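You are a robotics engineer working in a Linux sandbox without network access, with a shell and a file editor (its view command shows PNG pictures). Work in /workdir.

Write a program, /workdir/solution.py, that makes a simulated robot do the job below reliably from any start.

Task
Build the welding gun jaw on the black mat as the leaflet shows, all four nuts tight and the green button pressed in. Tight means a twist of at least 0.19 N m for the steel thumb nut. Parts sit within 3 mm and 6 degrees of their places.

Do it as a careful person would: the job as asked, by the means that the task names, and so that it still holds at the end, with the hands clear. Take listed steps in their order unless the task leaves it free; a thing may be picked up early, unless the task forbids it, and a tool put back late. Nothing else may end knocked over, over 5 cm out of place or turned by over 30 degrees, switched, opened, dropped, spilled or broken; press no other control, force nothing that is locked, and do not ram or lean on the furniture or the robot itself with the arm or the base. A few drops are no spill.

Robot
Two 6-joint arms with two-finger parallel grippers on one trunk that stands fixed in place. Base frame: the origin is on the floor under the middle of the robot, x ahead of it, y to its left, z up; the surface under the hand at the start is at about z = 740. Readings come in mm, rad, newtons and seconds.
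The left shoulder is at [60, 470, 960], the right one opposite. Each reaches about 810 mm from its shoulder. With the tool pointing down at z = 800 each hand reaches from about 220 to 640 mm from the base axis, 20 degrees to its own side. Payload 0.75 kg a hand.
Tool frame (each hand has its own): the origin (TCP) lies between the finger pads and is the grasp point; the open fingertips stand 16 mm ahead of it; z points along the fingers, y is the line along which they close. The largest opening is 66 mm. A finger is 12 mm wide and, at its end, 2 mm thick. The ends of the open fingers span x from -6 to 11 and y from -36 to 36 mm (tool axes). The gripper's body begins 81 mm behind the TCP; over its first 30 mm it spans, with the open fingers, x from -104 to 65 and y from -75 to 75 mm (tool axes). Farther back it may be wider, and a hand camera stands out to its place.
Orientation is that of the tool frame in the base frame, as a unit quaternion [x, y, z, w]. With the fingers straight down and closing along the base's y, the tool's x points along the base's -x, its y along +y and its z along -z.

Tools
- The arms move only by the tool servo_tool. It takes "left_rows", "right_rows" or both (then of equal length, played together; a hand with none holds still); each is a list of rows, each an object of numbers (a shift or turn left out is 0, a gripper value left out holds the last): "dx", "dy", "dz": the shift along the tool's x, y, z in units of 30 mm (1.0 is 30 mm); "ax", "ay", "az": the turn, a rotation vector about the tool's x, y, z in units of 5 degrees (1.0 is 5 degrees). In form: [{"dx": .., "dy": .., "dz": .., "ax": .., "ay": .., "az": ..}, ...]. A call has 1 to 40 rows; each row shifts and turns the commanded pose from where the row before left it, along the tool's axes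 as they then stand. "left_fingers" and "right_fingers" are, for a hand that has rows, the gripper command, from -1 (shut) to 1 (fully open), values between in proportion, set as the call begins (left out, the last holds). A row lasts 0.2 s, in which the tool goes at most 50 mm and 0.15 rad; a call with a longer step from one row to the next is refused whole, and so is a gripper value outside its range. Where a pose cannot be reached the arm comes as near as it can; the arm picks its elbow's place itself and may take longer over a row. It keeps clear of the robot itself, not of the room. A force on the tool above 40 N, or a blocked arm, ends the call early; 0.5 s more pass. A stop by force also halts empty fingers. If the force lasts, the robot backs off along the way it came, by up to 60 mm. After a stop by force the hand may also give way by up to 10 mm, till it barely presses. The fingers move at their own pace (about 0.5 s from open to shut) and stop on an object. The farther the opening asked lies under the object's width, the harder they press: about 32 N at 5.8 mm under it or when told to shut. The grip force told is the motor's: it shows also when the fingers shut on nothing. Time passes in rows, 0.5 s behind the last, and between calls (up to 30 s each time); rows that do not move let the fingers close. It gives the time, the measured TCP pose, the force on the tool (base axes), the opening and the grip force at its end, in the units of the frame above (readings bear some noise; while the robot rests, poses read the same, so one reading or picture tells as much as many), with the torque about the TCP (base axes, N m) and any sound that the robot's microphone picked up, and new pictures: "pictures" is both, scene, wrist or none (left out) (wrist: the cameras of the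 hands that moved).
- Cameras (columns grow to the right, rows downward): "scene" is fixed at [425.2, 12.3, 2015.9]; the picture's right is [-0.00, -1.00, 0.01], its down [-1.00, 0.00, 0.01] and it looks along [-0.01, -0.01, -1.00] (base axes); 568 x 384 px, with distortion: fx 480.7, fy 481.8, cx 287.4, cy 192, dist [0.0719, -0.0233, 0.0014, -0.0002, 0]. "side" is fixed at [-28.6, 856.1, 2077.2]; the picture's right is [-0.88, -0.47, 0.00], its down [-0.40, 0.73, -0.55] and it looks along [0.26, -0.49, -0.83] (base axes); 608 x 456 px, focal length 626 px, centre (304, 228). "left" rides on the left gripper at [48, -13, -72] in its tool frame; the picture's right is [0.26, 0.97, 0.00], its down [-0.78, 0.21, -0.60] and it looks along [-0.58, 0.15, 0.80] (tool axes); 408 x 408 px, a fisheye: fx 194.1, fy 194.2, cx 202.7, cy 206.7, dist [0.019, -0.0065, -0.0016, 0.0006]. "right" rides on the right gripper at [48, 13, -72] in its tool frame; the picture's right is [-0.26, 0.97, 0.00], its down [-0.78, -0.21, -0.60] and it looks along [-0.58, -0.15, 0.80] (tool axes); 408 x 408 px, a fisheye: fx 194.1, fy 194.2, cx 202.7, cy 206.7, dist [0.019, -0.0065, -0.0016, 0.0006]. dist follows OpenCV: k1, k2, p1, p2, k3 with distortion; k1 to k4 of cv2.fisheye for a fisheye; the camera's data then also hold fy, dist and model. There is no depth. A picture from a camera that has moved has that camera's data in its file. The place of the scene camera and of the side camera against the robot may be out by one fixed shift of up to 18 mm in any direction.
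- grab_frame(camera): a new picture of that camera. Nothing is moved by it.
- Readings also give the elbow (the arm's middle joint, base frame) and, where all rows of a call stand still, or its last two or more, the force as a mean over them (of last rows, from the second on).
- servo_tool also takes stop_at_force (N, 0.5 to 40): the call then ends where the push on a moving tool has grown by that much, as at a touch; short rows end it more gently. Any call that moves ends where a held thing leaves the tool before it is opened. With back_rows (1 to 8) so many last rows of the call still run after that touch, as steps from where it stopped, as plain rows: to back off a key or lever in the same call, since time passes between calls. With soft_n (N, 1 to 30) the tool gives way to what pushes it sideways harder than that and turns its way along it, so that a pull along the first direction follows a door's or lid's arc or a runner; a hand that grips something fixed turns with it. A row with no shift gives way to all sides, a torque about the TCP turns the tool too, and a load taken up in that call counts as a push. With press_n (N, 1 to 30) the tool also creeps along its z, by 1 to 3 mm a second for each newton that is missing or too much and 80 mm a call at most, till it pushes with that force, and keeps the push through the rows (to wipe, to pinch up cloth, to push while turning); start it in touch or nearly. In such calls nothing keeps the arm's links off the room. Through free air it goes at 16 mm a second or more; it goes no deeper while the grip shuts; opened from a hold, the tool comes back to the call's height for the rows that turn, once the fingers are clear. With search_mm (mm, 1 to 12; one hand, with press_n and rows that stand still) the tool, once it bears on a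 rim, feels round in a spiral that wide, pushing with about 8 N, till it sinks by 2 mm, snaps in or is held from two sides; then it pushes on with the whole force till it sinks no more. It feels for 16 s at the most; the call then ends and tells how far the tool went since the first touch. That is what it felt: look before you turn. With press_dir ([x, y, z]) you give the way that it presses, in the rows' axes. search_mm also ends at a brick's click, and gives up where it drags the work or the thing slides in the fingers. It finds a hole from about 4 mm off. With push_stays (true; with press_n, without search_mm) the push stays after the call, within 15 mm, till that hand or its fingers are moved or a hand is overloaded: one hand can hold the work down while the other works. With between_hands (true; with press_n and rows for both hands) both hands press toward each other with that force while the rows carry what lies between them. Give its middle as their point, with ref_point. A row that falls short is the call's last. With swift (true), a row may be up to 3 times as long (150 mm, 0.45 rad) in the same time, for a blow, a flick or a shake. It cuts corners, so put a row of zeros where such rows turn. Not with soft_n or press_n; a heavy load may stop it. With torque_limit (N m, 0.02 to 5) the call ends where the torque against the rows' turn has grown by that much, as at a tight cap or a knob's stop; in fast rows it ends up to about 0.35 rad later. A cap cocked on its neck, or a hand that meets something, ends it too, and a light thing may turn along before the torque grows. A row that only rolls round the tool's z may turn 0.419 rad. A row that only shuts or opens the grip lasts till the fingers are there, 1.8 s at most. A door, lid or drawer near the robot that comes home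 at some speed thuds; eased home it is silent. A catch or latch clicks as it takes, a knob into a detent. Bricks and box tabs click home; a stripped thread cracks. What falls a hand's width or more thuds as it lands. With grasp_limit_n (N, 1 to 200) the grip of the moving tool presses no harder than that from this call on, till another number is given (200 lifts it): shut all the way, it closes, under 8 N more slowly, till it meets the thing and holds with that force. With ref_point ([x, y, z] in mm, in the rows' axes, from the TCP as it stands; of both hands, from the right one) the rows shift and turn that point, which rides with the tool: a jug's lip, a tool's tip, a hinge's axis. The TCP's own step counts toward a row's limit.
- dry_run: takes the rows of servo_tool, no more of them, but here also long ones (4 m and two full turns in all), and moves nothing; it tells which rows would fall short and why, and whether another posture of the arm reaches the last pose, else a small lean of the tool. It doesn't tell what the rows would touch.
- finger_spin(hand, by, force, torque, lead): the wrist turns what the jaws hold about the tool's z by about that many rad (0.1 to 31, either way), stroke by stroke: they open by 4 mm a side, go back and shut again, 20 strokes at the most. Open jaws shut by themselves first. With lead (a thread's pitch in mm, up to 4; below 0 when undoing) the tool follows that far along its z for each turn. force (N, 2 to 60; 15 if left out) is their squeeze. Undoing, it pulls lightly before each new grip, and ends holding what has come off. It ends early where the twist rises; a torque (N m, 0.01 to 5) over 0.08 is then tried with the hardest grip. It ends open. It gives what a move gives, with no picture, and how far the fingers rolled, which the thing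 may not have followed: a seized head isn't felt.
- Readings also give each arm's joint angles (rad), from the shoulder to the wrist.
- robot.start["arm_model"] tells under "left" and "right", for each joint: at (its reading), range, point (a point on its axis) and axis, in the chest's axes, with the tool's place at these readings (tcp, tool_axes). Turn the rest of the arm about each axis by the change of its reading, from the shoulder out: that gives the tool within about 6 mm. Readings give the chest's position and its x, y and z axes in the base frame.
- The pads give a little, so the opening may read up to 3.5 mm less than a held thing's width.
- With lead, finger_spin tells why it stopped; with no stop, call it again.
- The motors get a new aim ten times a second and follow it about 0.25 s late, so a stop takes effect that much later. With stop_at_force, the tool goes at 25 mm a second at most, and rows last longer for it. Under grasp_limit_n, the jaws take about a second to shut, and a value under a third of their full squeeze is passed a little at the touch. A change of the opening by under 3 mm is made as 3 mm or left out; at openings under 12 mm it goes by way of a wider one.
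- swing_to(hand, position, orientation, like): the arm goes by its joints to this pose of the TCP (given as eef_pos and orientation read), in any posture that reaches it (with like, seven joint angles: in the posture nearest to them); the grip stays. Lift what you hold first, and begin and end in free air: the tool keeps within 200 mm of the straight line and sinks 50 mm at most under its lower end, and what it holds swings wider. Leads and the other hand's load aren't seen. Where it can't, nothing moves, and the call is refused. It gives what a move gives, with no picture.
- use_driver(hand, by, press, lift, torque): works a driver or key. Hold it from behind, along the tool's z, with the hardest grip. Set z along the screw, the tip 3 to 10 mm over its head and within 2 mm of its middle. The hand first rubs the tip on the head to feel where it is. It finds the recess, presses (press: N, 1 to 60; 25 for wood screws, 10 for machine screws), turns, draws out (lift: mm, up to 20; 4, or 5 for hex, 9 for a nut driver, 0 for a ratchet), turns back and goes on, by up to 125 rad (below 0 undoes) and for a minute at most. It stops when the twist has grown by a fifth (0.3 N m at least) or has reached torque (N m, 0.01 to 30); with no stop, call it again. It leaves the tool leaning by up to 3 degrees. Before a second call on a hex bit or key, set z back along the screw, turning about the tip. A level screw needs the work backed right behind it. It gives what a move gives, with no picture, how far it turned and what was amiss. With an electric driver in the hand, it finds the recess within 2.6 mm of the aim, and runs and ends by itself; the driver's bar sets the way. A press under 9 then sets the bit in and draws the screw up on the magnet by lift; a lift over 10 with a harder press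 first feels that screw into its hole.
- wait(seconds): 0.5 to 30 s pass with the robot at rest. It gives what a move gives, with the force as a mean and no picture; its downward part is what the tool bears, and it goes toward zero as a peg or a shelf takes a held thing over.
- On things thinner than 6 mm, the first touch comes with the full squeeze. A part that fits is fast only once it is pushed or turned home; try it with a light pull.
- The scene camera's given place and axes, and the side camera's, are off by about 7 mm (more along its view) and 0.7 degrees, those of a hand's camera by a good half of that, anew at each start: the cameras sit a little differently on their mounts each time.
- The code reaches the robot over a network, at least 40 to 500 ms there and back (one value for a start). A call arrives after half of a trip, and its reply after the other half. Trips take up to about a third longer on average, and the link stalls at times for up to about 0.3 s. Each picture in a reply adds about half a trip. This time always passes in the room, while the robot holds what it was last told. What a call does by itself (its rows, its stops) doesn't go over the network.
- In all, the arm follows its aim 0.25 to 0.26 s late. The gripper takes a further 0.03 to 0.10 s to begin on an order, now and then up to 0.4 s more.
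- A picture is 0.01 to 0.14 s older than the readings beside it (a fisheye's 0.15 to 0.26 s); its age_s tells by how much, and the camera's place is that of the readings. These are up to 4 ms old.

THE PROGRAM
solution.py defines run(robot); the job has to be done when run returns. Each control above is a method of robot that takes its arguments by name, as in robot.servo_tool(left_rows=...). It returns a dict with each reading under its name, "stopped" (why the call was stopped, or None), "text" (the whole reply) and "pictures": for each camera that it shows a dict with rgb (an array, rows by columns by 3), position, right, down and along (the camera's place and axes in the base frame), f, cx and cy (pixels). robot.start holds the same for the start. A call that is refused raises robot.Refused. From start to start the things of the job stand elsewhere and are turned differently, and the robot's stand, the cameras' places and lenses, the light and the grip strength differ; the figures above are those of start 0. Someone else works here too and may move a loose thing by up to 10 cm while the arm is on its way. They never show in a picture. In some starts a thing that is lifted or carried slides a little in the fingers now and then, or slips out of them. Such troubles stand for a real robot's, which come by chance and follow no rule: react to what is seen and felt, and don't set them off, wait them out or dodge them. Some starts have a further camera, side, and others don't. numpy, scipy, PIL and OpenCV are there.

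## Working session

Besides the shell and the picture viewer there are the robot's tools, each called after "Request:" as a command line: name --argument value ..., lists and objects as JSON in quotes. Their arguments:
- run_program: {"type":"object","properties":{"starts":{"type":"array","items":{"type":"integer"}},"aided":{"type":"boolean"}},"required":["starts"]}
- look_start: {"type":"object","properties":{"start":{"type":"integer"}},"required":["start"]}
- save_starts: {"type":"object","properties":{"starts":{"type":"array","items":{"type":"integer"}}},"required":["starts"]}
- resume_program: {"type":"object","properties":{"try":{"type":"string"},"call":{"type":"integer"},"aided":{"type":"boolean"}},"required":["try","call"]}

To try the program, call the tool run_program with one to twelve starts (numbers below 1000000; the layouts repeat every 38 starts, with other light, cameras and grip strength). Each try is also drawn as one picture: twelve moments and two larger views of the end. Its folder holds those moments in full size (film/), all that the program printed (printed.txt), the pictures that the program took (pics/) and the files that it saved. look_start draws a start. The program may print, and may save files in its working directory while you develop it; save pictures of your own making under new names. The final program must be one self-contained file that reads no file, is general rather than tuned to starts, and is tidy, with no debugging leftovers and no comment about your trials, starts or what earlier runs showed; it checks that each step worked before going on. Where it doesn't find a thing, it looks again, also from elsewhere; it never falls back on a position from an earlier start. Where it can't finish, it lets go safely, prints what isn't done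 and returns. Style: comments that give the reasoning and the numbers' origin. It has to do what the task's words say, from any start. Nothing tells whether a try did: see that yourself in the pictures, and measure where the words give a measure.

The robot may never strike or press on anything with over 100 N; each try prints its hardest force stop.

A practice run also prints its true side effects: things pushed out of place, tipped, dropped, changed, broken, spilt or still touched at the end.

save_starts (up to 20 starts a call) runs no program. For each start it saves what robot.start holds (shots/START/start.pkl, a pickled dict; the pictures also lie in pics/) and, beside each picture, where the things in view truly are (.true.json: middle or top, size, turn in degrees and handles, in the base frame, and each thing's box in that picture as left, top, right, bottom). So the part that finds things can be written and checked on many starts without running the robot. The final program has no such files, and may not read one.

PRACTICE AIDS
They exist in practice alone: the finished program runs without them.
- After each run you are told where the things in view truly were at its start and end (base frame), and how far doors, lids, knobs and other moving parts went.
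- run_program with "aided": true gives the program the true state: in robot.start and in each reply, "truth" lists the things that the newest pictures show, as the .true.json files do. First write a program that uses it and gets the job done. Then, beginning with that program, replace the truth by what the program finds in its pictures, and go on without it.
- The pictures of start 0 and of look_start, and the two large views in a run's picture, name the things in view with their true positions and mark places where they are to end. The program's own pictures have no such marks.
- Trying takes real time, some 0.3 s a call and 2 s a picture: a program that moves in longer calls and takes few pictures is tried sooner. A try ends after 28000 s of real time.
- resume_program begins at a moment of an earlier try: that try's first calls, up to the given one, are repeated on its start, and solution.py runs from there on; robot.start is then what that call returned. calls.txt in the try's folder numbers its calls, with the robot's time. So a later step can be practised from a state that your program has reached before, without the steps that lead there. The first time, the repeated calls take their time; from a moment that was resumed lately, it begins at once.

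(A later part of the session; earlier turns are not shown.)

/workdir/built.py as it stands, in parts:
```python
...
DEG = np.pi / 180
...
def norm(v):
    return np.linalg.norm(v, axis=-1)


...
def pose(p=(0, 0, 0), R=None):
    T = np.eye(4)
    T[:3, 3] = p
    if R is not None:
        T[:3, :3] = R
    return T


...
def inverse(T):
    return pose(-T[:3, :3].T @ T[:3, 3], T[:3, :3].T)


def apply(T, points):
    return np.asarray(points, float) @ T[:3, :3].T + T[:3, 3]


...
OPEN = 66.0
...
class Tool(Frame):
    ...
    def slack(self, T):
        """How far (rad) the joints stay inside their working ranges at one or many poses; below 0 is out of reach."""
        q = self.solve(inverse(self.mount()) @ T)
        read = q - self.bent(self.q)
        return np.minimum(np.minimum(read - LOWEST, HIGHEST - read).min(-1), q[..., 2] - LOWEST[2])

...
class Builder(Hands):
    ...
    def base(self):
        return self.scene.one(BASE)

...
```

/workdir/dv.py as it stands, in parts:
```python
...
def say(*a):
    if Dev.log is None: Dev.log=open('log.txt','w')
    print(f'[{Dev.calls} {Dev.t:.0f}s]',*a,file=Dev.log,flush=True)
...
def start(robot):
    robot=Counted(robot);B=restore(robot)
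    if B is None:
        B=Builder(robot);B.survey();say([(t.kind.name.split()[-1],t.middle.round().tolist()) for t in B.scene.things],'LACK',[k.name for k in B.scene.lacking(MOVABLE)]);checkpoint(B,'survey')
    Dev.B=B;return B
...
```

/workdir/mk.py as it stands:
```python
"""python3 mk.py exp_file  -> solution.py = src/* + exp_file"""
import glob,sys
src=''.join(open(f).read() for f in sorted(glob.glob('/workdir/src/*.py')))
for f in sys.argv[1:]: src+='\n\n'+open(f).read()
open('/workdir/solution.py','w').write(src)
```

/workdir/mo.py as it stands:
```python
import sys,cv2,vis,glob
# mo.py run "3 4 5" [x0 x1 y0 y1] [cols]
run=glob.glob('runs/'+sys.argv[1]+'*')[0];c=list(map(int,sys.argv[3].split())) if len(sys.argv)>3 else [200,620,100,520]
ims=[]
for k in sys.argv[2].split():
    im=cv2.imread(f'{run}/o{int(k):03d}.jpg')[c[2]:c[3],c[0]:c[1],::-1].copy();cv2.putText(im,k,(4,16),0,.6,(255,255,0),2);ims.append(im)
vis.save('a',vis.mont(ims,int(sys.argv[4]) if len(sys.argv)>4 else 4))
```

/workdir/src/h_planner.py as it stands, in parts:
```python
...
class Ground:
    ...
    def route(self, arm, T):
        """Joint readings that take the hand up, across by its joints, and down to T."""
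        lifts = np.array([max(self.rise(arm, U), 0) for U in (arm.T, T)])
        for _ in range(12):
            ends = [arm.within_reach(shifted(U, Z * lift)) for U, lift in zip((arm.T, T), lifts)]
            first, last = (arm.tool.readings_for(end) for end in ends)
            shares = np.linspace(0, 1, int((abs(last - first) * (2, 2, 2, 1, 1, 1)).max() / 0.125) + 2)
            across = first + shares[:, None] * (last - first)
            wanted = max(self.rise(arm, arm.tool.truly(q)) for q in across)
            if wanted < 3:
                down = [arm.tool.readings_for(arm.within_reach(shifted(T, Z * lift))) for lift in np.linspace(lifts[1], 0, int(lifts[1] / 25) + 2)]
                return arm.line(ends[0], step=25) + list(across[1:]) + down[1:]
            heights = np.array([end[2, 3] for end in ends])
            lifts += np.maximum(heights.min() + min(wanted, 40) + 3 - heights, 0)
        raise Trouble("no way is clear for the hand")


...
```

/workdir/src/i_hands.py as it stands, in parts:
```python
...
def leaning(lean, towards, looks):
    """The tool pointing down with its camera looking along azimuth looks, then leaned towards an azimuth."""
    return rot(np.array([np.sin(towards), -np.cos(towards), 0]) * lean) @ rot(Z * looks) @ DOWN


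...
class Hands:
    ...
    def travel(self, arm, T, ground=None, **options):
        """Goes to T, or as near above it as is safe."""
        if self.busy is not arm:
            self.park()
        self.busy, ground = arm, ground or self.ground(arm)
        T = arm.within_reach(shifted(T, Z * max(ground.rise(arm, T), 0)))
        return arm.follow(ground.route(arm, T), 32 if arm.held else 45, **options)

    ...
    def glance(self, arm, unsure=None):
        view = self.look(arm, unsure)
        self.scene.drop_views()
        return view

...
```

Request:
resume_program --try "016_start1" --call 140 --aided true

```text
start 1: the program ran to its end; ended at 665 s after 76 calls; force stops 0; side effects: none; picture: runs/017_start1/film.png
truly, at the start (base frame, mm): brown insulating strip middle [294.0, -340.0, 755.0], turned -86.0 degrees; white insulating sleeve middle [248.0, 92.0, 755.0], turned -121.0 degrees; white thrust washer middle [530.0, 337.0, 769.0], turned -90.0 degrees; brown insulating washer middle [530.0, 187.0, 768.0], turned -90.0 degrees; brown insulating strip middle [352.0, -336.0, 755.0], turned -86.0 degrees; white insulating sleeve middle [362.0, 170.0, 773.0], turned 4.0 degrees; white thrust washer middle [530.0, 262.0, 769.0], turned -90.0 degrees; brown insulating washer middle [475.0, 187.0, 768.0], turned -90.0 degrees; straight copper arm middle [293.0, -88.0, 749.0], turned -85.0 degrees; brass pivot bush middle [602.0, 365.0, 755.0], turned 129.0 degrees; hooked copper arm middle [280.0, 257.0, 749.0], turned -90.0 degrees; small air cylinder middle [416.0, -351.0, 754.0], turned -103.0 degrees; steel link pin middle [584.0, -32.0, 751.0], turned 41.0 degrees; black spacer middle [222.0, 237.0, 749.0],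 turned 93.0 degrees; blue handle plate middle [604.0, -393.0, 760.0], turned -52.0 degrees; green trigger button middle [614.0, 205.0, 749.0], turned 109.0 degrees
truly, at the end (base frame, mm): brown insulating strip middle [404.0, 22.0, 781.0], turned 90.0 degrees; white insulating sleeve middle [404.0, -24.0, 766.0], turned -113.0 degrees; white thrust washer middle [455.0, -50.0, 780.0], turned 152.0 degrees; brown insulating washer middle [530.0, 187.0, 768.0], turned -90.0 degrees; brown insulating strip middle [406.0, 24.0, 754.0], turned 90.0 degrees; white insulating sleeve middle [405.0, 71.0, 766.0], turned 22.0 degrees; white thrust washer middle [454.0, -49.0, 754.0], turned -165.0 degrees; brown insulating washer middle [475.0, 187.0, 768.0], turned -90.0 degrees; straight copper arm middle [411.0, -58.0, 765.0], turned -91.0 degrees; brass pivot bush middle [454.0, -50.0, 766.0], turned 107.0 degrees; hooked copper arm middle [478.0, -87.0, 763.0], turned -88.0 degrees; small air cylinder middle [505.0, 14.0, 765.0], turned -90.0 degrees; steel link pin middle [584.0, -32.0, 751.0], turned 41.0 degrees; black spacer middle [265.0, 173.0, 749.0], turned 92.0 degrees; blue handle plate middle [604.0, -393.0, 760.0], turned -52.0 degrees; green trigger button middle [614.0, 205.0, 749.0], turned 109.0 degrees
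eights.min() + min(wanted, 40) + 3 - heights, 0)
numpy._core._exceptions._UFuncOutputCastingError: Cannot cast ufunc 'add' output from dtype('float64') to dtype('int64') with casting rule 'same_kind'
```

```bash
cd /workdir; cat > lg.sh <<'E'
#!/bin/bash
# lg.sh run [tail] [all]
f=$(ls -d runs/$1*|head -1)/log.txt
if [ -z "$3" ]; then grep -v '^\[[0-9]* [0-9]*s\]    o' $f | grep -v '^    \|~~~' | cut -c1-190 | tail -${2:-60}; else cut -c1-190 $f | tail -$2; fi
E
chmod +x lg.sh; ./lg.sh 017 80
```

```text
[140 0s] restored /workdir/runs/016_start1/ck_140_428.3.pkl 0.025999999999999798
[140 0s] SEAT hooked arm
[142 434s]   plan NONE cpu0.0
[142 434s]   plan left cost 2.64 tilt 1 q6 44 open 48 rise 0.0  -> spot [330. -13. 740.] tilt 0 q6 -149 open 48 rise 0.0  cpu0.1
[145 440s]   hold w31.7 mid [-9.48 21.98 12.26]
[146 442s]   plan left cost 1.21  -> GOAL [330. -13. 740.] tilt 1 q6 -149 open 49 rise 0.0  cpu0.0
[153 468s]   plan right cost 1.20 tilt 0 q6 -29 open 48 rise 0.0  -> GOAL [453. -46. 757.] tilt 0 q6 135 open 48 rise 0.0  cpu0.0
[158 486s]   hold w31.7 mid [-11.19  21.98  10.7 ]
[159 488s]   plan right cost 1.11  -> GOAL [453. -46. 757.] tilt 1 q6 135 open 49 rise 0.0  cpu0.0
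[163 504s]      miss [ 3.67 -1.66  0.36 -0.2  -0.59 -0.17]
[164 506s]      miss [-0.7   0.76 -3.58 -0.08  8.7   0.21]
[167 513s]   RESULT [-0.78 -0.33  2.31] tilt 6.7 base [402.53  74.06] -89.6
[167 513s] CHECKPOINT hooked arm
[167 513s] SEAT white washer
[171 528s]   confirm True [527. 342. 768.] [('washer', 166, 0.84, 0)] cpu0.3
[171 528s]   plan left cost 1.63 tilt 22 q6 -90 open 64 rise 0.0  -> GOAL [453. -46. 775.] tilt 23 q6 10 open 64 rise 1.7  cpu0.1
[174 535s]   hold w45.5 mid [ 4.12  0.   11.59]
[175 537s]   plan left cost 1.57  -> GOAL [453. -46. 775.] tilt 23 q6 30 open 62 rise 2.5  cpu0.0
[178 548s]      miss [-0.41  0.63  0.44 -0.03  0.31 -0.07]
[179 550s]      miss [-0.01 -0.07 -5.16  0.05 -1.13 -0.02]
[182 555s]   RESULT [-0.27  0.05  1.17] tilt 0.5 base [402.89  74.86] -89.7
[182 555s] CHECKPOINT white washer
[182 555s] SEAT brown strip
[186 570s]   plan right cost 1.44 tilt 8 q6 -49 open 46 rise 0.0  -> GOAL [403.  28. 775.] tilt 7 q6 142 open 46 rise 1.7  cpu0.1
[189 578s]   hold w29.0 mid [ 2.01 -0.01 14.7 ]
[190 580s]   plan right cost 1.27  -> GOAL [403.  28. 775.] tilt 7 q6 143 open 46 rise 2.6  cpu0.0
[194 597s]      miss [ 1.83 -0.86  2.05 -0.89 -0.03 -0.01]
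[195 599s]      miss [ 2.02 -1.08 -5.37 -0.64 -0.64  0.1 ]
[198 605s]   RESULT [-0.08 -0.37  2.7 ] tilt 2.0 base [402.78  74.45] -89.8
[198 605s] CHECKPOINT brown strip
[198 605s] SEAT air cylinder
[200 615s]   plan right cost 2.74 tilt 37 q6 -137 open 41 rise 0.0  -> GOAL [503.  80. 751.] tilt 37 q6 -69 open 32 rise 0.2  cpu0.0
[200 615s]   plan right cost 2.74 tilt 37 q6 -137 open 41 rise 0.0  -> GOAL [503.  80. 751.] tilt 37 q6 -69 open 32 rise 0.2  cpu0.1
[204 624s]   hold w25.4 mid [12.69  0.01  9.34]
[205 626s]    track air cylinder 0.61
[205 626s]   plan right cost 2.45  -> GOAL [503.  80. 751.] tilt 37 q6 -70 open 33 rise 1.2  cpu0.0
[207 634s]    track air cylinder 0.69
[207 634s]      miss [ 2.74 -0.96 -0.73 -0.23 -0.28  0.2 ]
[208 636s]    track air cylinder 0.69
[208 636s]      miss [ 0.74 -0.08 -3.62  0.09  0.07  0.23]
[211 642s]   RESULT [-0.36 -0.07  1.22] tilt 1.7 base [403.1   74.94] -89.9
[211 642s] CHECKPOINT air cylinder
[211 642s] SEAT black spacer
[215 658s]   confirm True [219. 240. 749.] [('spacer', 99, 0.95, 1), ('spacer', 59, 0.6, 91), ('nut', 46, 0.33, 1)] cpu0.2
[215 658s]   plan left cost 1.23 tilt 7 q6 135 open 34 rise 0.0  -> GOAL [503.  80. 763.] tilt 8 q6 37 open 34 rise 0.0  cpu0.2
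[216 665s]    track black spacer 0.00
[216 665s]   SEARCH black spacer [219.05 239.89 749.27]
[216 665s] Traceback (most recent call last):
  File "solution.py", line 2327, in run
  File "solution.py", line 2345, in main
  File "solution.py", line 2189, in fill
  File "solution.py", line 2300, in g
  File "solution.py", line 2008, in search
  File "solution.py", line 1925, in travel
  File "solution.py", line 1708, in route
numpy._core._exceptions._UFuncOutputCastingError: Cannot cast ufunc 'add' output from dtype('float64') to dtype('int64') with casting rule 'same_kind'

[216 665s] CHECKPOINT fail
```

```bash
cd /workdir; sed -i 's/lifts = np.array(\[max(self.rise(arm, U), 0) for U in (arm.T, T)\])/lifts = np.maximum([self.rise(arm, U) for U in (arm.T, T)], 0.0)/' src/h_planner.py; ls runs/017_start1 | head -20 | tr '\n' ' '; ls runs/017_start1/film; ./lg.sh 017 200 all | sed -n 1,200p | grep -n "o[0-9]* " | sed -n 10,24p
```

```text
calls.txt ck_167_512.6.pkl ck_182_554.6.pkl ck_198_604.6.pkl ck_211_642.3.pkl ck_216_665.2.pkl film film.png log.txt moves.pkl o000.jpg o001.jpg o002.jpg o003.jpg o004.jpg o005.jpg o006.jpg o007.jpg o008.jpg o009.jpg 00_0s.png
01_25s.png
02_54s.png
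03_79s.png
04_144s.png
05_178s.png
06_226s.png
07_284s.png
08_359s.png
09_451s.png
10_561s.png
11_665s.png
17:[157 485s]    o9 r 0.79 s1.8 n8 F[0.93 1.73 1.71] w47.8 z760 cpu0.0
19:[159 488s]    o10 r 0.80 s2.3 n7 F[-0.61 -0.48 -6.64] w31.7 z785 cpu0.1
21:[161 501s]    o11 r 0.83 s1.1 n6 F[ 2.71  3.01 -2.64] w31.7 z833 cpu0.1
22:[162 502s]    o12 r 0.76 s2.2 n7 F[-1.34 -1.35 -2.14] w31.7 z830 cpu0.0
23:[163 504s]    o13 r 0.79 s2.1 n7 F[-0.25 -0.28  0.41] w31.7 z801 cpu0.1
25:[164 506s]    o14 r 0.77 s1.7 n8 F[-1.2  -1.34 -1.11] w31.7 z793 cpu0.1
27:[167 513s]    o15 r 0.74 s1.3 n10 F[ 5.63  6.09 -1.95] w48.7 z803 cpu0.1
31:[170 524s]    o16 l 0.83 s1.0 n1 F[-4.95  0.89  0.53] w65.8 z828 cpu0.0
32:[171 528s]    o17 l 0.80 s0.8 n1 F[-3.99  1.6   0.85] w65.8 z827 cpu0.0
35:[172 531s]    o18 l 0.72 s1.0 n1 F[-4.22  2.06  1.62] w65.8 z809 cpu0.0
36:[173 533s]    o19 l 0.86 s0.7 n2 F[ 1.37 -0.59  1.6 ] w65.8 z780 cpu0.0
38:[175 537s]    o20 l 0.69 s1.0 n1 F[-0.95  0.52 -2.98] w45.5 z816 cpu0.0
40:[176 545s]    o21 l 0.83 s2.3 n9 F[0.33 0.28 1.44] w45.5 z839 cpu0.1
41:[177 546s]    o22 l 0.81 s1.9 n9 F[-6.15  6.58  0.47] w45.5 z819 cpu0.0
42:[178 548s]    o23 l 0.79 s1.3 n8 F[ 0.57 -0.85  1.45] w45.5 z796 cpu0.1
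```

View /workdir/runs/017_start1/film.png

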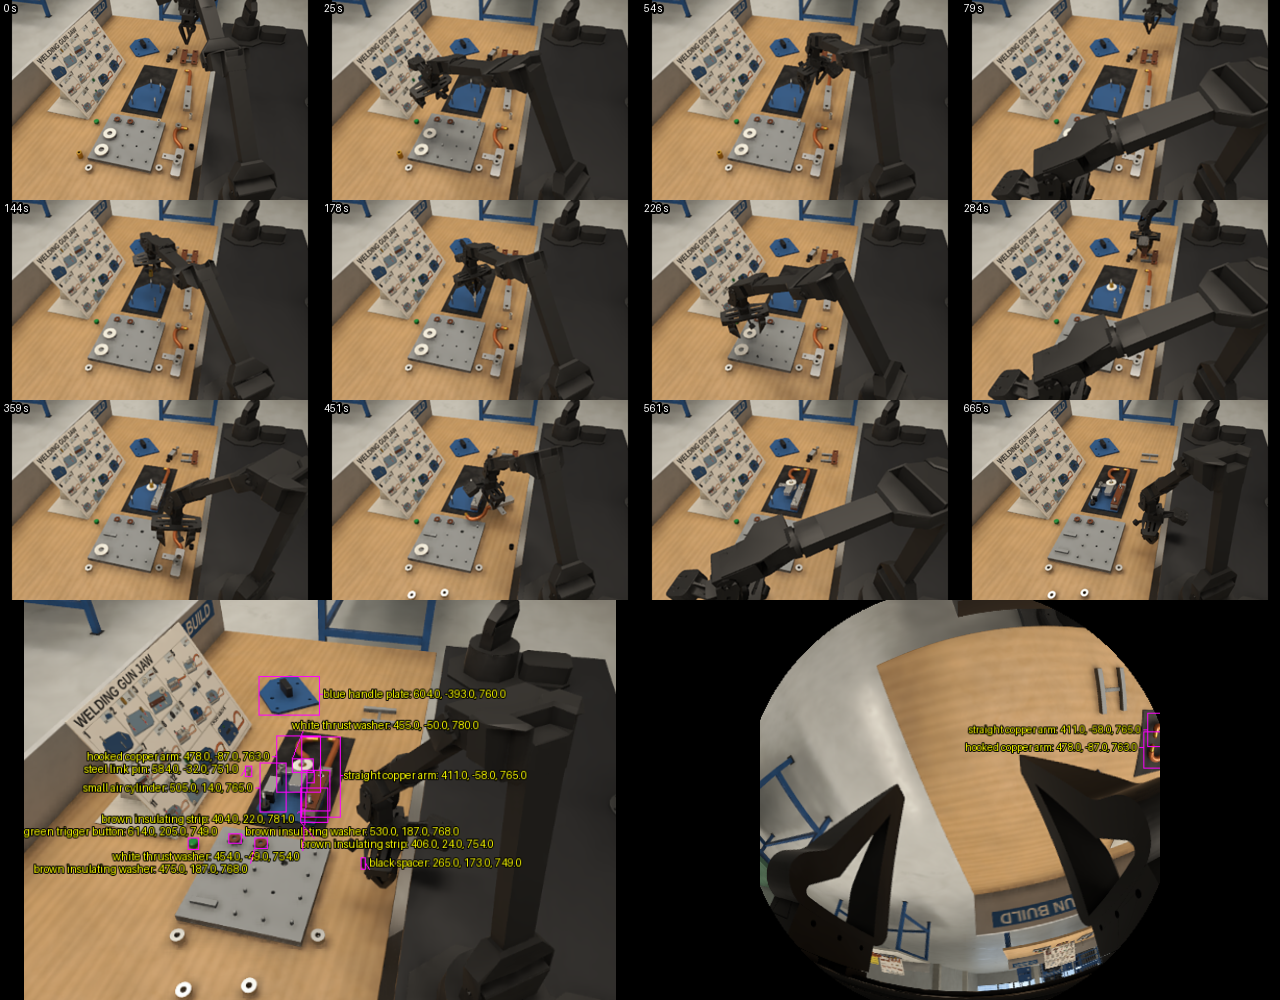

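```bash
cd /workdir; python3 mo.py 017 "12 13 14 15 23 24" "100 720 20 620" 3
```

```text
(no output)
```

View /workdir/v/a.png

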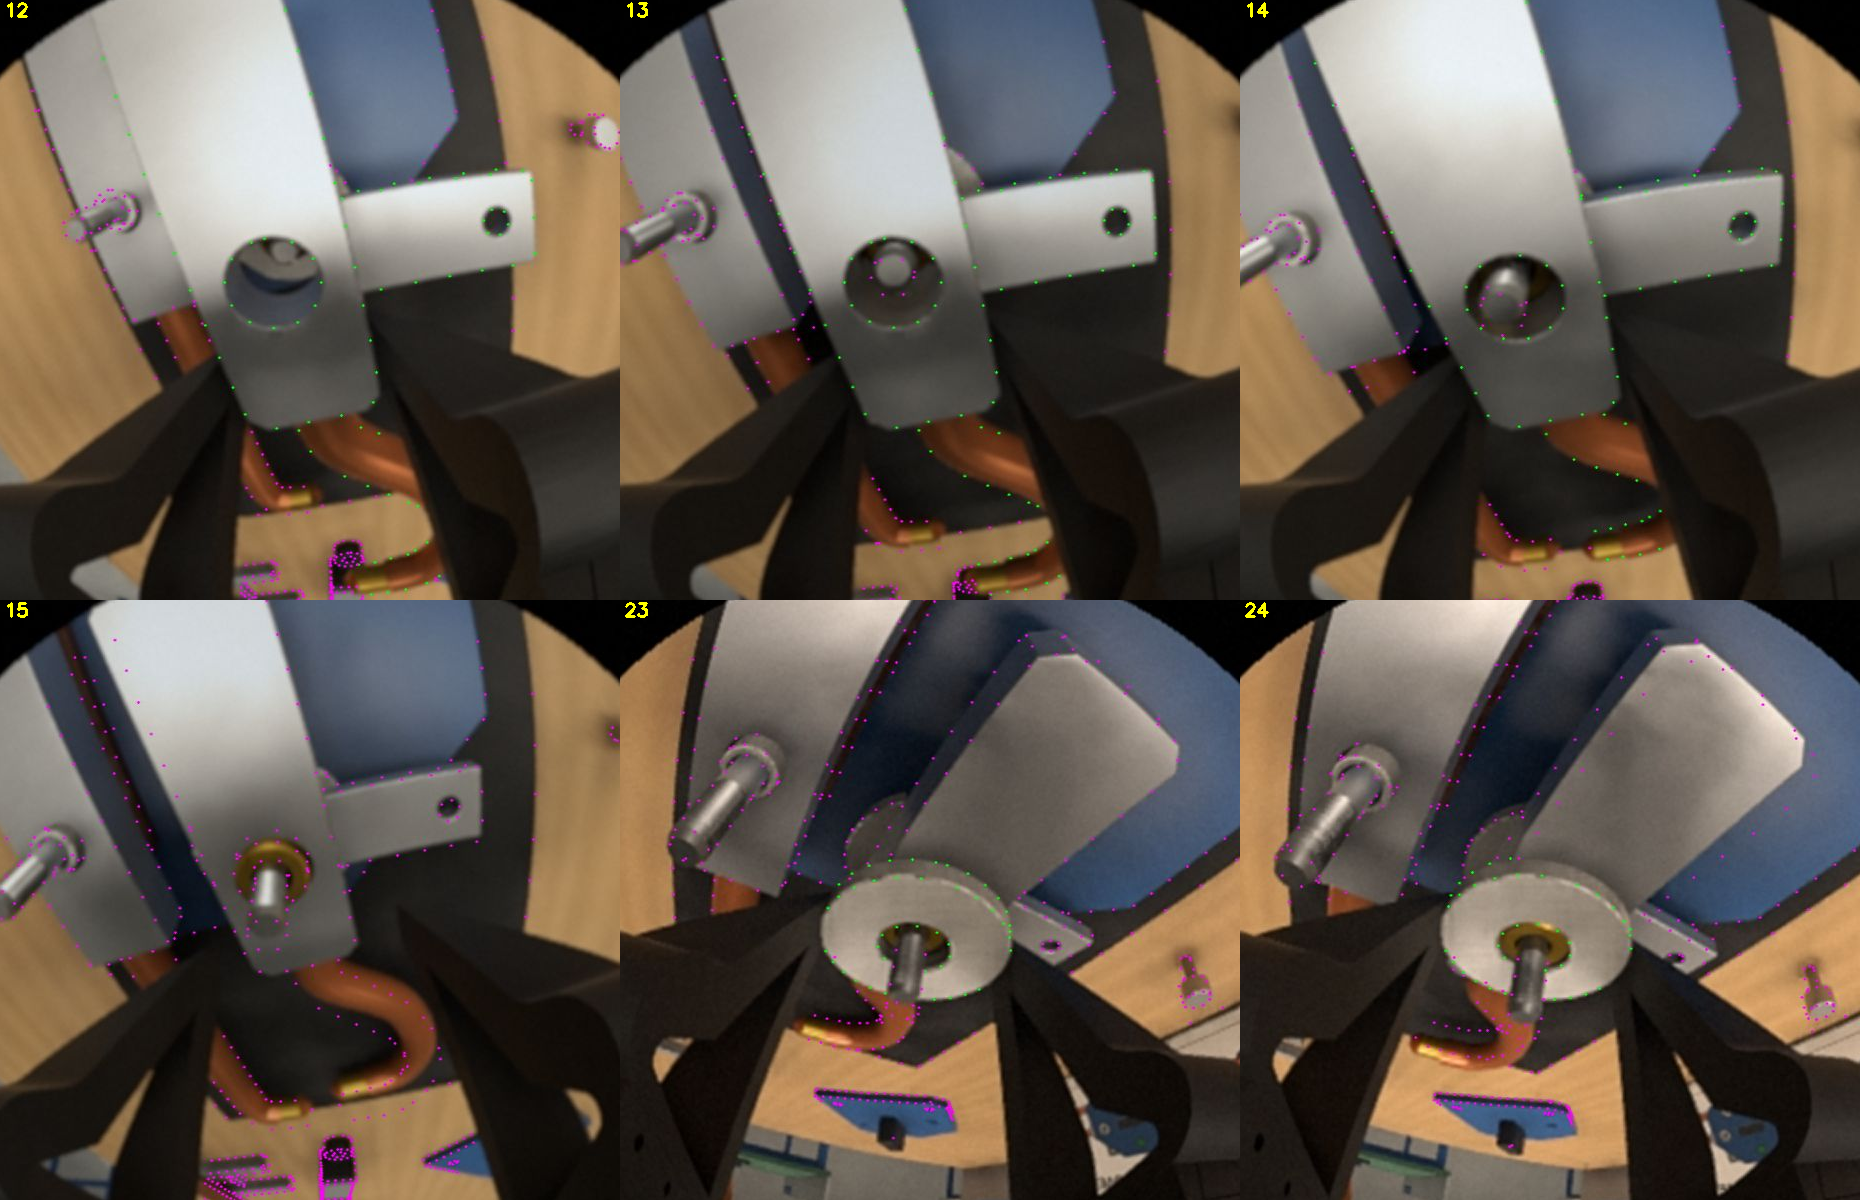

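```bash
cd /workdir; cat >> dv.py <<'E'
def truths(B,arm=None,names=None):
    out=[]
    for a in B.arms:
        for t in a.reply.get('truth') or []:
            if isinstance(t,dict) and norm((np.array(t['centre'])-B.base.middle)[:2])<170 and t not in out: out.append(t)
    for t in out:
        if names is None or names in t['name']: say('    TRUE',t['name'],apply(inverse(B.base.T),t['centre']).round(1),'yaw',t['yaw'],'tilt',t['tilt'],'foot/top',np.array(t['foot_top_z'])-742.3)
E
cat > x5.py <<'E'
def main(robot):
    B=start(robot)
    arm=B.arms[1];b=B.base.T
    for p,lean,tow,looks in (((50,-75,50),40,0,0),((170,-75,40),40,0,0),((230,40,60),45,90,90)):
        T=pose(apply(b,p),leaning(lean*DEG,tow*DEG,looks*DEG+np.pi*0))
        say(arm.tool.slack(T))
        if arm.tool.slack(T)<0: continue
        B.travel(arm,T,picture=True,opening=OPEN);say(str(arm.reply.get('truth'))[:300]);truths(B);B.glance(arm)
E
python3 mk.py dv.py x5.py; tail -3 runs/017_start1/calls.txt | cut -c1-200
```

```text
214 654.6 s servo_tool
215 658.4 s servo_tool
216 665.2 s servo_tool
```

Request:
resume_program --try "017_start1" --call 216 --aided true

```text
start 1: the program ran to its end; ended at 692 s after 5 calls; force stops 0; side effects: none; picture: runs/018_start1/film.png
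truly, at the start (base frame, mm): brown insulating strip middle [294.0, -340.0, 755.0], turned -86.0 degrees; white insulating sleeve middle [248.0, 92.0, 755.0], turned -121.0 degrees; white thrust washer middle [530.0, 337.0, 769.0], turned -90.0 degrees; brown insulating washer middle [530.0, 187.0, 768.0], turned -90.0 degrees; brown insulating strip middle [352.0, -336.0, 755.0], turned -86.0 degrees; white insulating sleeve middle [362.0, 170.0, 773.0], turned 4.0 degrees; white thrust washer middle [530.0, 262.0, 769.0], turned -90.0 degrees; brown insulating washer middle [475.0, 187.0, 768.0], turned -90.0 degrees; straight copper arm middle [293.0, -88.0, 749.0], turned -85.0 degrees; brass pivot bush middle [602.0, 365.0, 755.0], turned 129.0 degrees; hooked copper arm middle [280.0, 257.0, 749.0], turned -90.0 degrees; small air cylinder middle [416.0, -351.0, 754.0], turned -103.0 degrees; steel link pin middle [584.0, -32.0, 751.0], turned 41.0 degrees; black spacer middle [222.0, 237.0, 749.0], turned 93.0 degrees; blue handle plate middle [604.0, -393.0, 760.0], turned -52.0 degrees; green trigger button middle [614.0, 205.0, 749.0], turned 109.0 degrees
truly, at the end (base frame, mm): brown insulating strip middle [404.0, 22.0, 781.0], turned 90.0 degrees; white thrust washer middle [455.0, -50.0, 780.0], turned 152.0 degrees; brown insulating washer middle [530.0, 187.0, 768.0], turned -90.0 degrees; brown insulating strip middle [406.0, 24.0, 754.0], turned 90.0 degrees; white thrust washer middle [454.0, -49.0, 754.0], turned -165.0 degrees; brown insulating washer middle [475.0, 187.0, 768.0], turned -90.0 degrees; straight copper arm middle [411.0, -58.0, 765.0], turned -91.0 degrees; brass pivot bush middle [454.0, -50.0, 766.0], turned 107.0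 degrees; hooked copper arm middle [478.0, -87.0, 763.0], turned -88.0 degrees; small air cylinder middle [505.0, 14.0, 765.0], turned -90.0 degrees; steel link pin middle [584.0, -32.0, 751.0], turned 41.0 degrees; black spacer middle [265.0, 173.0, 749.0], turned 92.0 degrees; blue handle plate middle [604.0, -393.0, 760.0], turned -52.0 degrees; green trigger button middle [614.0, 205.0, 749.0], turned 109.0 degrees; steel thumb nut middle [496.0, 490.0, 748.0], turned -19.0 degrees; steel thumb nut middle [549.0, 405.0, 748.0], turned 35.0 degrees
```

```bash
cd /workdir; ./lg.sh 018 50 all; python3 mo.py 018 "0 1" "0 816 0 816" 2
```

```text
[216 0s] restored /workdir/runs/017_start1/ck_216_665.2.pkl 0.012000000000000122
[216 0s] 0.29542679672442496
[219 680s] [{'name': 'brown insulating strip', 'centre': [404.0, 22.0, 781.0], 'size': [130.0, 30.0, 6.0], 'yaw': 90.0, 'tilt': 3, 'foot_top_z': [775.0, 787.0]}, {'name': 'white thrust washe
[219 680s]     TRUE brown insulating strip [52.7  0.7 38.3] yaw 90.0 tilt 3 foot/top [32.7 44.7]
[219 680s]     TRUE white thrust washer [124.8  51.6  37.2] yaw 152.0 tilt 7 foot/top [31.7 44.7]
[219 680s]     TRUE brown insulating strip [50.7  2.7 11.3] yaw 90.0 tilt 0 foot/top [ 8.7 14.7]
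[219 680s]     TRUE white thrust washer [123.8  50.6  11.2] yaw -165.0 tilt 0 foot/top [ 8.7 14.7]
[219 680s]     TRUE straight copper arm [132.7   7.6  22.2] yaw -91.0 tilt 3 foot/top [ 4.7 40.7]
[219 680s]     TRUE brass pivot bush [124.8  50.6  23.2] yaw 107.0 tilt 2 foot/top [ 8.7 39.7]
[219 680s]     TRUE hooked copper arm [161.9  74.5  20.2] yaw -88.0 tilt 7 foot/top [-3.3 45.7]
[219 680s]     TRUE small air cylinder [ 60.9 101.7  22.3] yaw -90.0 tilt 0 foot/top [ 8.7 36.7]
[219 680s]     TRUE steel link pin [107.1 180.6   8.3] yaw 41.0 tilt 0 foot/top [-2.3 20.7]
[219 680s]    o0 r 0.67 s2.1 n10 F[-1.46 -5.95  1.6 ] w65.5 z794 cpu0.1
[219 680s] 0.4811185137488788
[220 684s] [{'name': 'brown insulating strip', 'centre': [404.0, 22.0, 781.0], 'size': [130.0, 30.0, 6.0], 'yaw': 90.0, 'tilt': 3, 'foot_top_z': [775.0, 787.0]}, {'name': 'white thrust washe
[220 684s]     TRUE brown insulating strip [52.6  0.7 38.3] yaw 90.0 tilt 3 foot/top [32.7 44.7]
[220 684s]     TRUE white thrust washer [124.6  51.6  37.2] yaw 152.0 tilt 7 foot/top [31.7 44.7]
[220 684s]     TRUE brown insulating strip [50.5  2.7 11.3] yaw 90.0 tilt 0 foot/top [ 8.7 14.7]
[220 684s]     TRUE white thrust washer [123.6  50.6  11.2] yaw -165.0 tilt 0 foot/top [ 8.7 14.7]
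[220 684s]     TRUE straight copper arm [132.6   7.6  22.2] yaw -91.0 tilt 3 foot/top [ 4.7 40.7]
[220 684s]     TRUE brass pivot bush [124.6  50.6  23.2] yaw 107.0 tilt 2 foot/top [ 8.7 39.7]
[220 684s]     TRUE hooked copper arm [161.6  74.6  20.2] yaw -88.0 tilt 7 foot/top [-3.3 45.7]
[220 684s]     TRUE small air cylinder [ 60.6 101.7  22.3] yaw -90.0 tilt 0 foot/top [ 8.7 36.7]
[220 684s]     TRUE steel link pin [106.7 180.6   8.3] yaw 41.0 tilt 0 foot/top [-2.3 20.7]
[220 684s]     TRUE white insulating sleeve [ 3.6  1.7 23.3] yaw 22.0 tilt 1 foot/top [ 8.7 38.7]
[220 684s]    o1 r 0.61 s1.3 n7 F[ 1.43  4.51 -2.62] w65.5 z783 cpu0.0
[220 684s] 0.506942742512511
[221 692s] [{'name': 'brown insulating strip', 'centre': [404.0, 22.0, 781.0], 'size': [130.0, 30.0, 6.0], 'yaw': 90.0, 'tilt': 3, 'foot_top_z': [775.0, 787.0]}, {'name': 'white thrust washe
[221 692s]     TRUE brown insulating strip [52.5  0.7 38.3] yaw 90.0 tilt 3 foot/top [32.7 44.7]
[221 692s]     TRUE white thrust washer [124.6  51.6  37.2] yaw 152.0 tilt 7 foot/top [31.7 44.7]
[221 692s]     TRUE brown insulating strip [50.5  2.7 11.3] yaw 90.0 tilt 0 foot/top [ 8.7 14.7]
[221 692s]     TRUE white thrust washer [123.5  50.6  11.2] yaw -165.0 tilt 0 foot/top [ 8.7 14.7]
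[221 692s]     TRUE straight copper arm [132.5   7.6  22.2] yaw -91.0 tilt 3 foot/top [ 4.7 40.7]
[221 692s]     TRUE brass pivot bush [124.5  50.6  23.2] yaw 107.0 tilt 2 foot/top [ 8.7 39.7]
[221 692s]     TRUE hooked copper arm [161.6  74.6  20.2] yaw -88.0 tilt 7 foot/top [-3.3 45.7]
[221 692s]     TRUE small air cylinder [ 60.6 101.7  22.3] yaw -90.0 tilt 0 foot/top [ 8.7 36.7]
[221 692s]     TRUE steel link pin [106.6 180.6   8.3] yaw 41.0 tilt 0 foot/top [-2.3 20.7]
[221 692s]    o2 r 0.58 s2.2 n11 F[-2.4  -1.2   1.71] w65.5 z808 cpu0.1
```

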